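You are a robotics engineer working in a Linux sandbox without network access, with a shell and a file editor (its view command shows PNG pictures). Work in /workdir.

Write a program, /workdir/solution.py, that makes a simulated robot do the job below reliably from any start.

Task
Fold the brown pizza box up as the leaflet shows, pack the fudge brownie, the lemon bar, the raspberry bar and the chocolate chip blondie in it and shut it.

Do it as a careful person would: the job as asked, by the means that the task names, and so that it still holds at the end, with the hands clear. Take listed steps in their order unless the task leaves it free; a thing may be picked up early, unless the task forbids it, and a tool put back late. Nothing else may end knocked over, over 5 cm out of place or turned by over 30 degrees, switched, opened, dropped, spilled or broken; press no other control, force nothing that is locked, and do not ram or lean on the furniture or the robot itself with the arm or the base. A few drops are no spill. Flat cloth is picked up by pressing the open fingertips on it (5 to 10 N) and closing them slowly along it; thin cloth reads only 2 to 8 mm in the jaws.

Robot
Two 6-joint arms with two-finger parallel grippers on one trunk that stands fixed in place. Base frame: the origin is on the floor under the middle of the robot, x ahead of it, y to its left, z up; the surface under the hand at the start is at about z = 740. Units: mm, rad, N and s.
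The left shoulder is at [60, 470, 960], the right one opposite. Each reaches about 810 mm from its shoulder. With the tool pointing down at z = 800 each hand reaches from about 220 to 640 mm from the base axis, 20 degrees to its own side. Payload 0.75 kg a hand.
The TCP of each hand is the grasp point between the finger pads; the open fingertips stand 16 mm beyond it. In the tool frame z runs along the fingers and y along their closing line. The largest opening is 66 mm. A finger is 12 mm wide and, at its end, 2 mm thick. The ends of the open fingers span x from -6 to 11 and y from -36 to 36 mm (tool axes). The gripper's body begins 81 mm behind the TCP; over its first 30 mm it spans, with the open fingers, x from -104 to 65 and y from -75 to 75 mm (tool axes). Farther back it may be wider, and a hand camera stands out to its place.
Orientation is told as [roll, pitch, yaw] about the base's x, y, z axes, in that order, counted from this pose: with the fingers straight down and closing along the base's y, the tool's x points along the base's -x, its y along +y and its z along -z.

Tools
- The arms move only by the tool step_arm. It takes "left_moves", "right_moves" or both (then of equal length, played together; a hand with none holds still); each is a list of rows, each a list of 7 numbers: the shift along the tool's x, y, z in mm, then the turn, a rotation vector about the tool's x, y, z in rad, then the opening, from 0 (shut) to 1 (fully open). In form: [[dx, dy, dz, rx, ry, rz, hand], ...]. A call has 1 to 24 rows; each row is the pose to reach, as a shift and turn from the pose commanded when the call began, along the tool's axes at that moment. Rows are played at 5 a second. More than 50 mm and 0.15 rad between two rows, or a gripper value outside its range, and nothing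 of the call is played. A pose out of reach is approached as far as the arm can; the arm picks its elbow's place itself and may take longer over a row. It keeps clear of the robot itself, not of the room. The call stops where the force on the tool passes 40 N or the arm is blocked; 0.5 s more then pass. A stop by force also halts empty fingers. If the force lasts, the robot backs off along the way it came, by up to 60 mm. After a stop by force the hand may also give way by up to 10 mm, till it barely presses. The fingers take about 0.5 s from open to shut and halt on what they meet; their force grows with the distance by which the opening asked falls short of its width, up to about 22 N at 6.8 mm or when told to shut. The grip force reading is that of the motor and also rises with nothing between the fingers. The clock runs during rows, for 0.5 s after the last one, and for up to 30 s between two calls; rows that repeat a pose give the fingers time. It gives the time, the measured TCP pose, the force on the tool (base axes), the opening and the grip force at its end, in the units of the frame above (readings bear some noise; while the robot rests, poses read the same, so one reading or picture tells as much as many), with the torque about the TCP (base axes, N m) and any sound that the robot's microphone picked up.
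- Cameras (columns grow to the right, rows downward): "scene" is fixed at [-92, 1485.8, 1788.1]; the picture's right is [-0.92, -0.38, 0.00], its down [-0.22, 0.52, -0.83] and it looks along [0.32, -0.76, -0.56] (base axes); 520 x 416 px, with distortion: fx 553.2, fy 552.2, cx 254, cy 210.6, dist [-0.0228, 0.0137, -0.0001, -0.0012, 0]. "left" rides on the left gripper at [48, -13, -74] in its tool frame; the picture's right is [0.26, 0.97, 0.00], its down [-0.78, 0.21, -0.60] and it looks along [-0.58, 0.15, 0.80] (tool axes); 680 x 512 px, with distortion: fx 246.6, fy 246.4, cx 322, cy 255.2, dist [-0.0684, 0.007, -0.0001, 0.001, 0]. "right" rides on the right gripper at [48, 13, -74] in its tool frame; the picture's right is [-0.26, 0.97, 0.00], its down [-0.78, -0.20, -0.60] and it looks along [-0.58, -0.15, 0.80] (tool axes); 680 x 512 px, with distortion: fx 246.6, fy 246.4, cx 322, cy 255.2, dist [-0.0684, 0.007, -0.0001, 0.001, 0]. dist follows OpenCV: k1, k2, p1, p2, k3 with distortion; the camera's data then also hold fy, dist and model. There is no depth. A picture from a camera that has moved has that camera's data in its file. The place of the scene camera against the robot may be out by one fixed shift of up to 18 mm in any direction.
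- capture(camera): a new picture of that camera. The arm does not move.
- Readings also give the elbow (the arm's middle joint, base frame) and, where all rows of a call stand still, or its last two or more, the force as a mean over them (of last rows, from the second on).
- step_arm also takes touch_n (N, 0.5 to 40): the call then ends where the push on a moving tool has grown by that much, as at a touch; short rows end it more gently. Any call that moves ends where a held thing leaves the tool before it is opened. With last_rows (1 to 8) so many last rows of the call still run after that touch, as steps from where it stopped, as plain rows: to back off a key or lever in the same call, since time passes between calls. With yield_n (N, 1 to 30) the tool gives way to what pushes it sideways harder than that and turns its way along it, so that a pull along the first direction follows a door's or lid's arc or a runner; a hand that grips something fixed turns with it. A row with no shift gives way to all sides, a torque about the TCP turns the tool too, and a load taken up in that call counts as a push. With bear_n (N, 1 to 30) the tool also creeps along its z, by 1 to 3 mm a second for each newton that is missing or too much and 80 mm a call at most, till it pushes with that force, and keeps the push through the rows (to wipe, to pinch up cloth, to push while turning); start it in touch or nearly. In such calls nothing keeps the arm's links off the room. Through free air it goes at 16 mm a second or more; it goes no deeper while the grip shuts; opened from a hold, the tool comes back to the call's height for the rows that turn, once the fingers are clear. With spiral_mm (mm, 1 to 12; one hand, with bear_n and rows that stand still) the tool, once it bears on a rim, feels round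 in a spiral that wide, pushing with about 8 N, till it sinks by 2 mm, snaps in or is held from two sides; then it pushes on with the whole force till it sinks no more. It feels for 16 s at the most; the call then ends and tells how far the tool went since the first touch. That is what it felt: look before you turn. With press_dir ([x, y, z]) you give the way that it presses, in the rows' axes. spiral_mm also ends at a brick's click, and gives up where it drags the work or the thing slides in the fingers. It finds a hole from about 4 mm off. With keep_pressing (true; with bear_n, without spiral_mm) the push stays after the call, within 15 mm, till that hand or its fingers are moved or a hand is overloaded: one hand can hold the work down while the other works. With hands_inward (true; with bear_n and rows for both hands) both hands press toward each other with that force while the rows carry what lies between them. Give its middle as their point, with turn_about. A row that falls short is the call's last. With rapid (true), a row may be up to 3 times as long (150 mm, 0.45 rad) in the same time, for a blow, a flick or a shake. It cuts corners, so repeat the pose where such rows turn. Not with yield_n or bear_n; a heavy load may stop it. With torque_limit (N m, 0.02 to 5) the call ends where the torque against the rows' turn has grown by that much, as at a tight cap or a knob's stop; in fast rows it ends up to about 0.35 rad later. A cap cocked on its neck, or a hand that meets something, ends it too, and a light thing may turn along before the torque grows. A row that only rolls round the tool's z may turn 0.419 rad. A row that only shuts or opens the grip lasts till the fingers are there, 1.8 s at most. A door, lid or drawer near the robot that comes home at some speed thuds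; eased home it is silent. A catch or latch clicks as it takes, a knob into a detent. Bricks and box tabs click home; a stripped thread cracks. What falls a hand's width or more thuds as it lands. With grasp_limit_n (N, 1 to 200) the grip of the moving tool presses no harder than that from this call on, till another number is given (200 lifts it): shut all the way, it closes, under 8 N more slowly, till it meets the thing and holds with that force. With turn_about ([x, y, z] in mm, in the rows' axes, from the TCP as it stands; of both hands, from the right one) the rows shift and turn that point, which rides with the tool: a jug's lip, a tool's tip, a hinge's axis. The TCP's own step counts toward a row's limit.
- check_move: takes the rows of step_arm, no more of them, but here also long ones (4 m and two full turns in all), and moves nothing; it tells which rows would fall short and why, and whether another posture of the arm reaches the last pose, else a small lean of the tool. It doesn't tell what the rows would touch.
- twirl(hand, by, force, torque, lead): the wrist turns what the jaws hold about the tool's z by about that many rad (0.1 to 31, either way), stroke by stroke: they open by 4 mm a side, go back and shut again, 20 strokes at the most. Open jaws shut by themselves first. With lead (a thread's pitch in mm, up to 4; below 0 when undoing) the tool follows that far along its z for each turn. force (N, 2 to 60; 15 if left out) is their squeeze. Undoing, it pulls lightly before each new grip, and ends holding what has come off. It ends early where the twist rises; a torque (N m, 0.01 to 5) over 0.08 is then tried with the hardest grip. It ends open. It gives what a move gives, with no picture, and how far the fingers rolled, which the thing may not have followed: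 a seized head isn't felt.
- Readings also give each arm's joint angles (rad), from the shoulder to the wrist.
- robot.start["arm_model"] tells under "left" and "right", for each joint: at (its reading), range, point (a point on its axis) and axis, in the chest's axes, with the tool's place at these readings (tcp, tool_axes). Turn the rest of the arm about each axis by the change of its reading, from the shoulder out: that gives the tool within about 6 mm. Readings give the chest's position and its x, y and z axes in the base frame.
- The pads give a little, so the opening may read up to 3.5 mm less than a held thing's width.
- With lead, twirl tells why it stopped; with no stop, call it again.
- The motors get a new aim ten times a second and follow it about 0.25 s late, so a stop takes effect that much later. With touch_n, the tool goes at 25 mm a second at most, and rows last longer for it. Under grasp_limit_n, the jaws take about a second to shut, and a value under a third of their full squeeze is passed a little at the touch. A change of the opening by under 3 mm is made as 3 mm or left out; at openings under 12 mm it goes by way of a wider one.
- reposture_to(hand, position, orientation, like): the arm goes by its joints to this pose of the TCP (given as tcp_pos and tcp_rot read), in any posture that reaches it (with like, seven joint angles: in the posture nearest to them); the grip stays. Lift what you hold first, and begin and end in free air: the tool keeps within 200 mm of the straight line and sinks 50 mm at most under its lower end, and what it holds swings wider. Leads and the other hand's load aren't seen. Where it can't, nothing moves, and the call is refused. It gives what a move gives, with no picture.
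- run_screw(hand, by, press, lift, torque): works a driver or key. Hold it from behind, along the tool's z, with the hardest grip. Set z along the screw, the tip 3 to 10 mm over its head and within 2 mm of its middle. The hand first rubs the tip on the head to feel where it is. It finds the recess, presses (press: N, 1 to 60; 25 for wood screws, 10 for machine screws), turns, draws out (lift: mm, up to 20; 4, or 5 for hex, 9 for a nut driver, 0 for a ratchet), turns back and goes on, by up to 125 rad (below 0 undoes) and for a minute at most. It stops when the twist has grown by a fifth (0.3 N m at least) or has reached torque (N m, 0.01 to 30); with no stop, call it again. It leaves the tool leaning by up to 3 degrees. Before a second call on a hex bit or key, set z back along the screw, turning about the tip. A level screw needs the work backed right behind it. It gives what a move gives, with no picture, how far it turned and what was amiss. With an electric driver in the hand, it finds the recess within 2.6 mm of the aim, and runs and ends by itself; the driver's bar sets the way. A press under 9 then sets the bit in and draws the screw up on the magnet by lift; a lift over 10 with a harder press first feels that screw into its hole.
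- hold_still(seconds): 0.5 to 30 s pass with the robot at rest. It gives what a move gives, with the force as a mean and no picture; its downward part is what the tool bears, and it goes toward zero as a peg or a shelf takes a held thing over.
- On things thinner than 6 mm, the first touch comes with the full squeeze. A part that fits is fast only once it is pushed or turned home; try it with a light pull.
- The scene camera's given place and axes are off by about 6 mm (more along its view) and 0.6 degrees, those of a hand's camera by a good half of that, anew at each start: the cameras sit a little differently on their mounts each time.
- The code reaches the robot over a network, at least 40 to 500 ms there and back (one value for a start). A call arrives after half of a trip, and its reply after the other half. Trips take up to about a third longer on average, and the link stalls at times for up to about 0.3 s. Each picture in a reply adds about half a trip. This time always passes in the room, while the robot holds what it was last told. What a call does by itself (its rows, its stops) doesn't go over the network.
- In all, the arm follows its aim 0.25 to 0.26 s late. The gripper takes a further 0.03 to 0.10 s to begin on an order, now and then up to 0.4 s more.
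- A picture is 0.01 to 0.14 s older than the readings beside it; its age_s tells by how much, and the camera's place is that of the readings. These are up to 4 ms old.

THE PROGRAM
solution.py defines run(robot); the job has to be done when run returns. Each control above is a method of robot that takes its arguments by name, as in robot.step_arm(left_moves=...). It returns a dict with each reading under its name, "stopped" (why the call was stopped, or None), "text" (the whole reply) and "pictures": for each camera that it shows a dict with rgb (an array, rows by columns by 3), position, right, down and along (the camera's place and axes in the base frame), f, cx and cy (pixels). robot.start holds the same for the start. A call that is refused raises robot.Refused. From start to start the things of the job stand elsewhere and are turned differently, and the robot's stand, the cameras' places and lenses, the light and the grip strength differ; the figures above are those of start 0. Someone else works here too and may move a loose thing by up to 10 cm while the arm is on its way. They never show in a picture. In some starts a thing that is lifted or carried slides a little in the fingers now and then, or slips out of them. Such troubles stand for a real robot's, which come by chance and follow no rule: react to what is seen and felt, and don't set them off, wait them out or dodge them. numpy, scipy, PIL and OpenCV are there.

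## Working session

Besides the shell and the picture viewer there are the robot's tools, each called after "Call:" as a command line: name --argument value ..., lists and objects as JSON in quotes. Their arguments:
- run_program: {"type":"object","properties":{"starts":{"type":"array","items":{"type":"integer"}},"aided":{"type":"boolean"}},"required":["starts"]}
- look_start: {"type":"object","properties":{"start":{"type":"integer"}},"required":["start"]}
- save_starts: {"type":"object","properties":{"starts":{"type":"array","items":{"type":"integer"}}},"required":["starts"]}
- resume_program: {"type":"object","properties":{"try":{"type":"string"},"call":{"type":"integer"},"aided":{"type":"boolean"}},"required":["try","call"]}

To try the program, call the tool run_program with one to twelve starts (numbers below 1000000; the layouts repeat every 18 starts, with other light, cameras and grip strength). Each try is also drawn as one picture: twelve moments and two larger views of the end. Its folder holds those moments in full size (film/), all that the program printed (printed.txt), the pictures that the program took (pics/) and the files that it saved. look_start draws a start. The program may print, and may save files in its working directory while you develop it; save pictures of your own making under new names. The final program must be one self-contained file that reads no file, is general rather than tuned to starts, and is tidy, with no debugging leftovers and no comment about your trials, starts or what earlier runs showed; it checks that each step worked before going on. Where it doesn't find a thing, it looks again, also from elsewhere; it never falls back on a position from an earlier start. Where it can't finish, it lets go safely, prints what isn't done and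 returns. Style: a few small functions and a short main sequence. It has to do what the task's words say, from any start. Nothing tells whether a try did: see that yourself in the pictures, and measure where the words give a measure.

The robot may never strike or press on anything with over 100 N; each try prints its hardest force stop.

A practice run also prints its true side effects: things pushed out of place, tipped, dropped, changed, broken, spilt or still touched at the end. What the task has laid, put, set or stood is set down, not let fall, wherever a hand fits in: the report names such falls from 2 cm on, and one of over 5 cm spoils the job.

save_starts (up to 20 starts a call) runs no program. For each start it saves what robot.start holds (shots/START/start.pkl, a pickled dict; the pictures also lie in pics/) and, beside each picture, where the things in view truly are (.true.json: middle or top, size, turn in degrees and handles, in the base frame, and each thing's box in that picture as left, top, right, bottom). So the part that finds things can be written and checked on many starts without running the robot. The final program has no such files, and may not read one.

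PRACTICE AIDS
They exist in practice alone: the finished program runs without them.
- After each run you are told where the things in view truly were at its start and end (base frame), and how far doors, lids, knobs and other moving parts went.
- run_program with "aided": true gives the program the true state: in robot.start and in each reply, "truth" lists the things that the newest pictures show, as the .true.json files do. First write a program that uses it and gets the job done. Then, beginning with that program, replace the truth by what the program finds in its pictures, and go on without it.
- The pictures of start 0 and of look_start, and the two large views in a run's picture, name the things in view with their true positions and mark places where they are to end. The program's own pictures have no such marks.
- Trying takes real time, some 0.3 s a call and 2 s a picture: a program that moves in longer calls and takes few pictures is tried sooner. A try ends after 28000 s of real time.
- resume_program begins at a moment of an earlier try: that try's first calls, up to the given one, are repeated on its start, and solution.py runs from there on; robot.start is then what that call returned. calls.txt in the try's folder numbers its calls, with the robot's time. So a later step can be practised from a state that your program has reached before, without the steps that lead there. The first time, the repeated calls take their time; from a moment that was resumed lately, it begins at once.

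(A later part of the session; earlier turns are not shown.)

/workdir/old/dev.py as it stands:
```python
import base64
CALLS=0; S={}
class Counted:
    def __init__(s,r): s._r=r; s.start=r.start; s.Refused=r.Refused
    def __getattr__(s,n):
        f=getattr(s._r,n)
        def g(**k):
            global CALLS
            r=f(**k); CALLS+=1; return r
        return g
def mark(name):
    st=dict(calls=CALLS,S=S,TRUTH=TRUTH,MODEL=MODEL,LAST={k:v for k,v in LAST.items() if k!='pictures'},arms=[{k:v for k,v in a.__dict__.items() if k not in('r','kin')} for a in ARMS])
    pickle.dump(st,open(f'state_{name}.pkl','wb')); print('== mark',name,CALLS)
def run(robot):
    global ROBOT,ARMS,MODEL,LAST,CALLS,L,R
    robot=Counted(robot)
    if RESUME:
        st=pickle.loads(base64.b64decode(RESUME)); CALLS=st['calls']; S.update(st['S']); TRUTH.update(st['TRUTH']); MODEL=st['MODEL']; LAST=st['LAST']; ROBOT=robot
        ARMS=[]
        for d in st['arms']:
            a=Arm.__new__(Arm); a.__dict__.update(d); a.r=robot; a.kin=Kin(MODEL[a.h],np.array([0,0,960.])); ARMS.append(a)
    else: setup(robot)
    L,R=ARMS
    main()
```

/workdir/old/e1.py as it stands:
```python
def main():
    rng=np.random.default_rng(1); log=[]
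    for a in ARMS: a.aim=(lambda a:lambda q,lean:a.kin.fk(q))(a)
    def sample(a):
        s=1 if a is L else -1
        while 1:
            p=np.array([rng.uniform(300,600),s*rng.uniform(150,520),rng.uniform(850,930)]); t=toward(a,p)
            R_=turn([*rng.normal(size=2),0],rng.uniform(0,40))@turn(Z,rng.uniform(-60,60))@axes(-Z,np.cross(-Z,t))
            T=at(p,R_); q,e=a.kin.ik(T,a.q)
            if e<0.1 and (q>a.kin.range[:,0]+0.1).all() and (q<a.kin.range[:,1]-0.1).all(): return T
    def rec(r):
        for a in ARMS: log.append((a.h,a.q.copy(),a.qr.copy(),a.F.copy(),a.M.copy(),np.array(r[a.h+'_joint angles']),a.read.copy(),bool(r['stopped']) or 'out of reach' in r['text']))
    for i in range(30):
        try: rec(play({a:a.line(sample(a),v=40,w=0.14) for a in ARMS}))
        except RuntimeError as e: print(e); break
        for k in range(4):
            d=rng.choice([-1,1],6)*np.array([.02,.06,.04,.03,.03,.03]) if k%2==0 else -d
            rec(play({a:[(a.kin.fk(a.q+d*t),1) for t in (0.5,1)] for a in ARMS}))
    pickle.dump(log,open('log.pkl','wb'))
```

```bash
cd /workdir && cat src/lid.py src/bars.py src/dev.py src/e1.py
```

```text
# ---------------------------------------------------------------- the back wall and the lid
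PIN = leaning(70, 60)
PINNED = np.array([-91.4, -35, 54.5])


def lid_point(back, lid, along, flap=0, on_flap=0):
    """A point just off the outside of the lid, or of its flap, for these crease angles."""
    last = back + lid + flap
    return np.r_[0, along_chain(96.7, [(53, back), (along, back + lid), (on_flap, last), (1.5, last - 90)])]


def pitched(tilt):
    """Tool axes with the fingers one above the other, leaning toward the lid, or the front for a tilt below 0."""
    return axes([0, sin(tilt), -cos(tilt)], Y)


def lid_needs(left, right):
    return [(right, PINNED, PIN[:, 2]), (right, (0, -101, 42), pitched(54)[:, 2]), (right, (0, -80, 90), pitched(62)[:, 2]),
            (left, (-30, 240, 20), -Z), (left, (40, -40, 10), -Z)]


def pin_wall(right, box):
    """Hold the box down by the top of its left wall, with the side of the shut fingers."""
    def over(height):
        return box.base @ at(PINNED + height * Z, PIN, (15, 0, 0))

    right.go(right.T, 0)
    right.travel(over(70) @ pose(-40 * Z))
    right.go(over(8), step=14)
    right.go(over(0), step=3)
    for weight in (8, 15, 18):
        right.press([(over(-1), 0)] * 3, -weight * Z, (15, 0, 0))
    trace(right, 'pin')  #D


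def lift_by_wing(left, box):
    """Lift the lid by its left wing, which breaks the back crease."""
    def holding(back, height=0):
        point = along_chain(96.7, [(143, back), (29, back + 90)])
        return box.base @ at([-85.6, *point] + height * Z, turn(X, back / 2) @ axes(-Z, X), (0, 0, 8))

    left.go(left.T, 40)
    left.travel(holding(0, 80))
    left.go(holding(0), step=12)
    left.go(holding(0), 0, rest=6, grasp_limit_n=8)
    left.follow([(holding(back), 0) for back in steps(0, 72, 18)])
    trace(left, 'lifted')  #D
    left.robot.hold_still(seconds=10)
    left.follow([(holding(back), 0) for back in steps(72, 36, 9)])
    left.go(left.T, 26, rest=2)
    left.go(left.T @ pose(-80 * Z), step=14)
    box.expect('back', 22, 12)
    box.expect('lid', 0, 3)


def push_lid(left, box):
    """Push the lid's far edge over till the back wall stands and the lid's crease gives."""
    def behind(back, lid):
        edge = lid_point(back, lid, 183)
        return box.base @ at(edge + (0, max(9, 2.5 - 22 * cos(back + lid) / sin(back + lid)), -22), pitched(0))

    def sweep(*keys):
        for start, end in zip(keys, keys[1:]):
            left.follow([(behind(*key), 0) for key in steps(start, end, 14)])
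            trace(left, f'b{end[0]}')  #D

    first = box['back'], box['lid']
    ready = pose(45 * box.base[:3, 1]) @ behind(*first)
    left.rise(TABLE + 300 - left.T[2, 3], 0, 40)
    left.travel(pose((TABLE + 300 - ready[2, 3]) * Z) @ ready)
    left.go(ready)
    sweep(first, (60, 4), (90, 10), (90, 38))
    left.robot.hold_still(seconds=10)
    sweep((90, 38), (80, 15), (32, 10))
    left.rise(150)
    box.expect('back', 42, 10)
    box.expect('lid', 17, 8)


def raise_lid(left, right, box):
    """Fold the back wall and the lid up as far as they stay by themselves."""
    for _ in range(3):
        make_room(left, box, lid_needs(left, right))
        look(left, box, [-40, 120, 0], -X, 150)
        pin_wall(right, box)
        if box['back'] < 15:
            lift_by_wing(left, box)
            look(left, box, [0, 130, 0], -X, 230)
        if box['back'] > 15:
            push_lid(left, box)
        let_up(right)
        watch(right, box)
        look(left, box, [0, 0, 0], -Y, 240)
        if box['back'] > 34:
            return
    raise Trouble('the back wall does not stay up')


def shut_lid(left, right, box):
    """Tip the lid over with the left hand astride its crease, while the right one stops the box and tucks the flap."""
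    def astride(back, lid, tilt):
        return box.base @ at(lid_point(back, lid, 50), pitched(-tilt), (0, -30.5, TIP))

    def poke(point, tilt=62):
        return box.base @ at(point, pitched(tilt), (2, 0, TIP))

    def tip_over(*keys):
        for start, end in zip(keys, keys[1:]):
            left.follow([(astride(*key), 57) for key in steps(start, end, 8)])
            trace(left, f'l{end[1]}')  #D

    first = box['back'], box['lid'], np.interp(box['back'] + box['lid'], (60, 140, 156), (58, 44, 36))
    right.go(right.T, 0)
    right.travel(poke([0, -150, 100], 54))
    right.go(poke([0, -103, 42], 54), step=10)
    away = box.base[:3, 1]
    left.rise(TABLE + 320 - left.T[2, 3], 57, 40)
    left.travel(box.base @ at([0, 330, 320], pitched(-first[2])))
    left.go(pose(100 * away + 70 * Z) @ astride(*first), step=30)
    left.go(pose(15 * away) @ astride(*first), step=14)
    tip_over(first, *[key for key in ((70, 22, 52), (90, 28, 50), (90, 50, 44)) if key[1] > first[1]], (90, 66, 36))
    flap = lid_point(90, 66, 182, box['flap'], 23)
    right.go(poke([0, -140, 60], 60), step=14)
    right.go(poke(flap + (0, -45, 12)), step=14)
    right.go(poke(flap + (0, -5, 6)), step=10)
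    keys = [(66, box['flap'], 36), (66, 82, 36), (66, 104, 36), (73, 102, 31), (80, 99, 27)]
    for start, end in zip(keys, keys[1:]):
        play({right: [(poke(lid_point(90, lid, 182, flap, 23) - Y), 0) for lid, flap, _ in steps(start, end, 5)],
              left: [(astride(90, lid, tilt), 57) for lid, _, tilt in steps(start, end, 5)]})
        trace(right, f'f{end[1]}')  #D
    right.go(poke([0, -112, 70]), step=5)
    tip_over((90, 80, 27), (90, 90, 22))
    left.robot.hold_still(seconds=20)
    right.go(poke([0, -170, 120]))
    left.go(left.T @ pose(-50 * Z), 66, step=6)
    left.rise(190)
    watch(right, box)


def close_box(left, right, box):
    """Shut the lid, and see that it stays shut with its flap inside."""
    for _ in range(3):
        make_room(left, box, lid_needs(left, right)[1:])
        look(left, box, [0, 0, 0], -Y, 240)
        shut_lid(left, right, box)
        left.robot.hold_still(seconds=10)
        for name, angle, spread in (('back', 87, 5), ('lid', 85, 20), ('flap', 80, 15)):
            box.expect(name, angle, spread)
        look(left, box, [0, 0, 0], -Y, 240)
        if box['back'] + box['lid'] > 173:
            return
        raise Trouble('once')  #D
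    raise Trouble('the lid does not stay shut')


def fold_lid_flaps(left, box):
    """Crease the lid's wings and flap while it still lies flat; the flap less, so that it will wedge the lid shut."""
    for side in ('right', 'left'):
        crease(left, box, side + ' wing', 45, 85, 152)
    crease(left, box, 'flap', 46, 45, 112)


# ---------------------------------------------------------------- the bars
# The colour of each one's top against the table's: log(red / green), log(green / blue), log(green).
BARS = {'fudge brownie': (0.33, 0.15, -1.1), 'lemon bar': (0.08, 0.8, 0.05),
        'raspberry bar': (0.98, -0.11, -1.25), 'chocolate chip blondie': (0.2, 0.48, -0.1)}
SLOTS = [(36, -38), (-36, -38), (36, 39), (-36, 39)]
BAR_TOP, BAR_GRIP = TABLE + 22.5, TABLE + 7


def cells(low, high, size, z):
    return np.mgrid[low[0]:high[0]:size, low[1]:high[1]:size, z:z + 1].T[0].swapaxes(0, 1)


def tints(views, grid, blur):
    logs = np.log(cv2.medianBlur((from_above(views, grid).clip(0, 1.27) * 200).astype(np.uint8), blur) / 200 + 0.04)
    return np.dstack([-np.diff(logs), logs[..., 1]])


def fit_rectangle(tint, colour, spread, grid, yaws):
    """Where a bar's top of this colour fits best: (share that fits, middle, heading of its long side)."""
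    like = np.exp(-(((tint - colour) / spread) ** 2).sum(2) ** 2 / 4).astype(np.float32)
    size = grid[1, 0, 0] - grid[0, 0, 0]
    around, fits = cells((-48, -48), (48.1, 48.1), size, 0), []
    for yaw in yaws:
        outside = (abs(around @ turn(Z, yaw))[..., :2] - (32, 21)).max(2)
        top = np.clip(0.5 - outside / size, 0, 1)
        ring = (1 - top) * (outside < 6)
        score = cv2.filter2D(like, -1, top / top.sum() - 0.7 * ring / ring.sum(), borderType=cv2.BORDER_CONSTANT)
        fits.append((score.max(), grid.reshape(-1, 3)[score.argmax()], yaw))
    return max(fits, key=lambda fit: fit[0])


def find_bar(views, name, low, high):
    """A bar's middle and the heading of its long side, between two corners; None if it is not seen there."""
    grid, colour = cells(low, high, 2, BAR_TOP), BARS[name]
    share, middle, yaw = fit_rectangle(tints(views, grid, 5), colour, (0.12 + 0.2 * colour[0], 0.15, 0.45), grid, range(0, 180, 10))
    rough = share  #D
    if share < 0.6:
        return None
    grid = cells(middle - 60, middle + 61, 1, BAR_TOP)
    tint = tints(views, grid, 7)
    colour = np.median(tint[48:73, 48:73], (0, 1))
    share, middle, yaw = fit_rectangle(tint, colour, (0.07 + 0.12 * colour[0], 0.1, 0.17), grid, yaw + np.arange(-12, 13, 1.5))
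    bar_seen(name, middle, yaw, rough, share)  #D
    return (middle, yaw) if share > 0.58 else None


def overlook(left, right, box, round_):
    """Pictures from above of the box and of the table beside it, from other places in each round."""
    shift, views = 40 * np.array([sin(140 * round_), cos(140 * round_), 0]), []
    for arm, place in ((left, box.point(0, 0, 270)), (right, (560, -140, 960)), (right, (480, -240, 1000))):
        arm.travel(arm.drawn_in(at(place + shift, leaning(32, arm.away(place + shift), 160))))
        arm.go(arm.T, 66, grasp_limit_n=200)
        views.append(arm.view())
    if not (box.locate(views, 24, 8) or box.locate(views, 130, 40)):
        look(left, box, [0, 0, 0], -Y, 240)
    compare(box, views)  #D
    return views


def gripping(middle, toward, tilt, height=0):
    return at([*middle[:2], BAR_GRIP + 11 * sin(tilt) + height], leaning(tilt, toward))


def best_grip(arm, middle, yaw, tilts):
    """The easiest way to take a bar across its short side: (strain, heading, tilt)."""
    toward = yaw if cos(yaw - arm.away(middle)) > 0 else yaw + 180
    strains = [arm.strain(np.r_[middle[:2], TABLE + 20][None], leaning(tilt, toward)[None, :, 2])[0] + tilt / 200 for tilt in tilts]
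    return min(strains), toward, tilts[np.argmin(strains)]


def pick(arm, name, middle, toward, tilt):
    """Take a bar lightly, looking again from close by. Gives the heading of the grip, or None if it is not held."""
    arm.travel(gripping(middle, toward, tilt, 40) @ pose(-85 * Z))
    for _ in range(3):
        arm.go(gripping(middle, toward, tilt) @ pose(-95 * Z), 66, step=30)
        found = find_bar([arm.view()], name, middle - 90, middle + 90)
        if not found or norm(found[0] - middle) > 30:
            return None
        shift, middle, toward = norm(found[0] - middle), found[0], toward + (found[1] - toward + 90) % 180 - 90
        if shift < 8:
            break
    arm.go(gripping(middle, toward, tilt) @ pose(-30 * Z), 64)
    arm.go(gripping(middle, toward, tilt), step=6)
    arm.go(arm.T, 0, rest=8, grasp_limit_n=4.5)
    trace(arm, 'grip')  #D
    if 35 < arm.gap < 46:
        return toward
    release(arm)
    return None


def release(arm):
    arm.go(arm.T, min(max(arm.gap + 12, 52), 66), rest=2)
    arm.go(arm.T @ pose(-100 * Z), step=14)


def carry(arm, goal, height):
    """Carry the held bar at this height over a goal and set it down there, unless it slips out on the way."""
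    for T, step in ((pose(height * Z) @ arm.T, 10), (pose(height * Z) @ goal, 18), (pose(6 * Z) @ goal, 10), (goal, 3)):
        arm.go(T, step=step)
        trace(arm, 'carry')  #D
        if arm.gap < 33:
            break
    release(arm)


def handover_spot(views, left, right, box, tilt):
    """A bare place where the right hand can set a bar down and the left one take it: (middle, heading)."""
    grid = cells((box.room.edge, -200), (600, 260), 2, TABLE + 2)
    tint = tints(views, grid, 3)
    bare = (abs(tint[..., :2]).max(2) < 0.15) & (tint[..., 2] > -1.2)
    bare &= tint[..., 2] > cv2.morphologyEx(tint[..., 2], cv2.MORPH_CLOSE, square(7)) - 0.2
    free = 2 * cv2.distanceTransform(np.pad(bare, 1).astype(np.uint8), cv2.DIST_L2, 5)[1:-1:4, 1:-1:4].ravel()
    spots = grid[::4, ::4].reshape(-1, 3)
    from_box = (abs(xf(inv(box.base), spots))[:, :2] - 97).max(1)
    bother = ((52 - free).clip(0) / 5) ** 2 + ((75 - from_box).clip(0) / 10) ** 2 + left.strain(spots + 20 * Z, -Z[None])
    totals = {toward: bother + right.strain(spots + 20 * Z, leaning(tilt, toward)[None, :, 2]) for toward in (20, 40, 60, 80)}
    toward = min(totals, key=lambda toward: totals[toward].min())
    print('   spot', spots[totals[toward].argmin()], toward, round(totals[toward].min(), 1))  #D
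    return spots[totals[toward].argmin()], toward


def is_packed(box, middle, yaw):
    """Whether a bar lies on the floor clear of where the wings and the flap come down."""
    corners = middle + np.array([(32, 21, 0), (32, -21, 0), (-32, 21, 0), (-32, -21, 0)]) @ turn(Z, yaw).T
    return abs(xf(inv(box.base), corners)[:, :2] - 2 * Y[:2]).max() < 80


def move_bar(views, left, right, box, name, place, slot):
    """Put a bar in its slot with the left hand; out of its reach, the right hand brings it nearer instead."""
    strain, toward, tilt = best_grip(left, *place, (0, 8, 15))
    if strain < 3:
        if pick(left, name, place[0], toward, tilt) is not None:
            carry(left, gripping(box.point(*slot, 0), box.yaw - 90, tilt, -1.5), 66)
        left.rise(60)
    else:
        strain, toward, tilt = best_grip(right, *place, (20, 26, 32, 38))
        print('   R grip', name, round(strain, 1), toward, tilt)  #D
        spot, heading_there = handover_spot(views, left, right, box, tilt)
        if pick(right, name, place[0], toward, tilt) is not None:
            carry(right, gripping(spot, heading_there, tilt, -2), 32)
        right.rise(100)


def pack_bars(left, right, box):
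    """Bring the bars into the box one by one, going each time by what is seen."""
    for round_ in range(24):
        views = overlook(left, right, box, round_)
        places = {name: find_bar(views, name, (box.room.edge - 30, -420), (780, 420)) for name in BARS}
        seen = {name: place for name, place in places.items() if place}
        loose = [name for name in seen if not is_packed(box, *seen[name])]
        if len(seen) == len(BARS) and not loose:
            return
        if loose:
            name = min(loose, key=lambda name: best_grip(left, *seen[name], (0, 8, 15))[0])
            others = [place[0] for other, place in seen.items() if other != name]
            slot = max(SLOTS, key=lambda slot: min([norm(box.point(*slot, 22) - other) for other in others] + [68]))
            move_bar(views, left, right, box, name, seen[name], slot)
    raise Trouble('not all the bars are in the box')


import pickle, base64, time
np.set_printoptions(precision=1, suppress=True, linewidth=220)
TRUTH = {}; CALLS = 0; S = {}; CLOCK = [0]; TR = []
TN = {'front wall': 'front', 'wall top': 'top', 'inner wall': 'inner', 'back wall': 'back', 'lid': 'lid', 'lid flap': 'flap', 'left side': 'left', 'right side': 'right'}
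class Counted:
    def __init__(s, r): s._r = r; s.start = r.start; s.Refused = r.Refused
    def __getattr__(s, n):
        f = getattr(s._r, n)
        def g(**k):
            global CALLS
            r = f(**k); CALLS += 1; CLOCK[0] = r.get('time_s', CLOCK[0])
            for t in r.get('truth', []):
                m = t['name'].replace('brown pizza box', '').strip() or 'box'; TRUTH[TN.get(m, m.replace('lid wing', 'wing'))] = t
            return r
        return g
def short(n): return ''.join(w[0] for w in n.split()) if ' ' in n else n[:2]
def extras(r):
    e = [l for l in r['text'].split('\n') if not l.startswith(('left_', 'right_', 'time_s', 'chest', 'left joints', 'right joints', 'stops so far', 'hardest press')) and l]
    if e: flush(); print('   !', CALLS, str(e)[:260])
def tangles(): return {n: t['now'] for n, t in TRUTH.items() if 'now' in t}
def flush():
    if TR: print('    ', ' '.join(TR)); TR.clear()
def trace(arm, tag):
    a = tangles(); old = S.get('ta', {}); S['ta'] = a
    TR.append(f"{tag}[g{arm.gap:.0f} F{arm.force[2]:.0f} " + ','.join(f'{short(n)}{v:.0f}' for n, v in a.items() if abs(v - old.get(n, 0)) > 1.5) + ']')
def compare(box, views, tag=''):
    flush(); b = TRUTH.get('box'); a = tangles(); S['ta'] = a
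    S['looks'] = S.get('looks', 0) + 1
    pickle.dump(dict(calls=CALLS, T=[(v.camera, v.T) for v in views], before=getattr(box, 'before', None), after=(box.base, box.angles, box.spread), truth=(b, a), gauge=S.get('gauge')), open(f'look_{CALLS:04d}.pkl', 'wb'))
    err = ''
    if b:
        G = S.get('gauge', np.eye(4)) @ box.base; err = f"err {G[:2, 3] - b['centre'][:2]} {heading(G[:3, 0]) - b['yaw']:.1f}" + (f" TILT{b['tilt']}" if b['tilt'] else '')
    print(f'{CALLS} {CLOCK[0]:.0f}s {tag}', box.base[:2, 3].round().astype(int), f'{box.yaw:.0f} sh{box.share:.2f}', err,
          ' '.join(f"{short(n)}{v:.0f}" + (f'({a[n]:.0f})' if n in a and abs(a[n] - v) > 2.5 else '') for n, v in zip(BLANK.names, box.angles) if abs(v) > 2 or abs(a.get(n, 0)) > 2))
def gauge(box):
    b = TRUTH.get('box')
    if b: S['gauge'] = on_table(*b['centre'][:2], b['yaw']) @ inv(box.base); print('gauge', offset(inv(box.base) @ S['gauge'] @ box.base))
def mark(name):
    flush()
    st = dict(calls=CALLS, S=S, TRUTH=TRUTH, box={**box.__dict__, 'room': box.room and box.room.__dict__}, arms=[{k: (v.__dict__ if isinstance(v, Chain) else v) for k, v in a.__dict__.items() if k not in ('robot', 'other')} for a in (L, R)])
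    pickle.dump(st, open(f'state_{name}.pkl', 'wb')); print('== mark', name, CALLS, f'{CLOCK[0]:.0f}s')
def run(robot):
    global CALLS, L, R, box
    robot = Counted(robot); box = Box()
    if RESUME:
        st = pickle.loads(base64.b64decode(RESUME)); CALLS = st['calls']; S.update(st['S']); TRUTH.update(st['TRUTH']); box.__dict__.update(st['box']); A = []
        if box.room: d = box.room; box.room = Room.__new__(Room); box.room.__dict__.update(d)
        for d in st['arms']:
            a = Arm.__new__(Arm); a.__dict__.update(d); a.robot = robot; A.append(a)
            for k in ('told', 'true'): c = Chain.__new__(Chain); c.__dict__.update(d[k]); setattr(a, k, c)
        L, R = A
    else: L, R = Arm(robot, 'left'), Arm(robot, 'right')
    L.other, R.other = R, L
    try: main()
    except Trouble as t: flush(); print('TROUBLE', t)
    flush()
def bar_seen(name, middle, yaw, rough, share):
    t = TRUTH.get(name); G = S.get('gauge', np.eye(4)); p = xf(G, middle)
    TR.append(f"{name.split()[-2][:3]}({middle[0]:.0f},{middle[1]:.0f},{yaw:.0f} {rough:.2f}/{share:.2f}" + (f" e{p[0] - t['centre'][0]:.0f},{p[1] - t['centre'][1]:.0f},{(yaw - t['yaw']) % 180 - 90:.0f} z{t['centre'][2]:.0f})" if t else ')'))
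def main():
    views=survey((L,R),box); gauge(box); box.room=Room(views,box); pickle.dump([(v.camera,v.T) for v in views]+[box.base,TRUTH,S],open('survey.pkl','wb'))
    watch(R,box); mark('s')
    fold_sides(L,box); mark('sides')
    for sy in (-1,1):
        for sx in SIDES: fold_ear(L,box,sx,sy)
    mark('ears')
    crease(L,box,'inner',52.3,84,146); mark('inner')
    crease(L,box,'front',60,46,94); mark('front')
    lock_front(L,R,box); mark('lock')
    fold_lid_flaps(L,box); mark('flaps')
    raise_lid(L,R,box); mark('lid')
    pack_bars(L,R,box); mark('packed')
    close_box(L,R,box); mark('shut')
```

```bash
cd /workdir; ls old runs | tr '\n' ' ' | cut -c1-3000; grep -n "^def " old/ops2.py
```

```text
old: arm0.py base.py c1.py dev.py e1.py e2.py e3.py e4.py e5.py e6.py e7.py e8.py e9.py kin.py mk.py off.py ops.py ops2.py t1.py t10.py t11.py t12.py t13.py t14.py t15.py t16.py t17.py t18.py t2.py t3.py t4.py t5.py t6.py t7.py t8.py t9.py x0.py  runs: 002_start0 003_start0 004_start0 004_start11 004_start4 005_start0 006_start0 007_start0 008_start0 009_start0 010_start0 011_start0 012_start0 013_start0 014_start0 015_start0 016_start0 017_start0 018_start0 019_start0 020_start0 021_start0 022_start0 023_start0 024_start0 025_start0 026_start0 027_start0 027_start4 028_start0 029_start0 030_start0 031_start0 032_start0 033_start0 034_start0 035_start0 036_start0 037_start0 038_start0 039_start0 040_start0 041_start0 041_start1 041_start10 042_start0 043_start0 044_start0 045_start0 046_start0 047_start0 048_start0 049_start0 050_start0 051_start0 052_start0 053_start0 054_start0 055_start0 056_start0 057_start0 058_start0 059_start0 060_start0 061_start0 062_start0 063_start0 064_start0 065_start0 066_start0 067_start0 068_start0 069_start0 070_start0 071_start0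 072_start0 073_start0 074_start0 075_start0 076_start0 077_start0 078_start0 080_start4 081_start0 081_start1 081_start11 081_start16 081_start9 082_start0 083_start10 083_start14 083_start15 083_start2 083_start3 083_start5 083_start6 084_start0 084_start3 085_start3 086_start3 087_start3 088_start3 089_start3 090_start0 090_start12 090_start3 090_start4 090_start5 090_start8 091_start3 092_start0 092_start12 092_start4 092_start5 093_start5 094_start5 095_start5 096_start3 097_start0 097_start12 097_start3 097_start5 098_start12 098_start14 098_start2 098_start3 
2:def stroke(A,name,hinge,out,W,th,peak,w=None,wait=0,N=26,G=6,a_end=None,axial=False,last=None):
33:def over(A,hinge,out):
35:def crease(A,name,hinge,out,W,goal,peak,wait=25,extra=lambda:0):
40:def front3(A):
48:def square(A,sx,to=None):
54:def roll(A,r=41,x0=48):
68:def lean(A,p,tilt,yaw=None,local=(0,0,TIP)):
71:def seat(yaw=62):
82:def carry(A,to):
86:def lidpt(beta,theta,rho,off=0,x=0):
88:def pin(point,N=15,turn_by=-24,tilt=64):
94:def unpin(P):
96:def sweep_ear(A,sx,sy,start,peak=155,wait=25):
102:def lift_lid(A,top=72,rho=90):
111:def pusher(A,B,beta,theta,rho,z=0):
115:def sweep(A,B,keys,**k):
119:def travel(A,T):
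123:def flappt(beta,theta,flap,r,x=0):
125:def poke(B,p,tilt):
128:def tuck(r=24):
142:def lidgrip(B,beta,theta,tilt,rho=50,gap=57,back=0):
144:def close_lid(r=23):
163:def hook(B,x,y,z,gap,tilt=60,finger=-1):
165:def fs(tag):
169:def settle(A,T,g=None,tol=1.0,**k):
173:def wall_up(xr=-60,xl=52):
```

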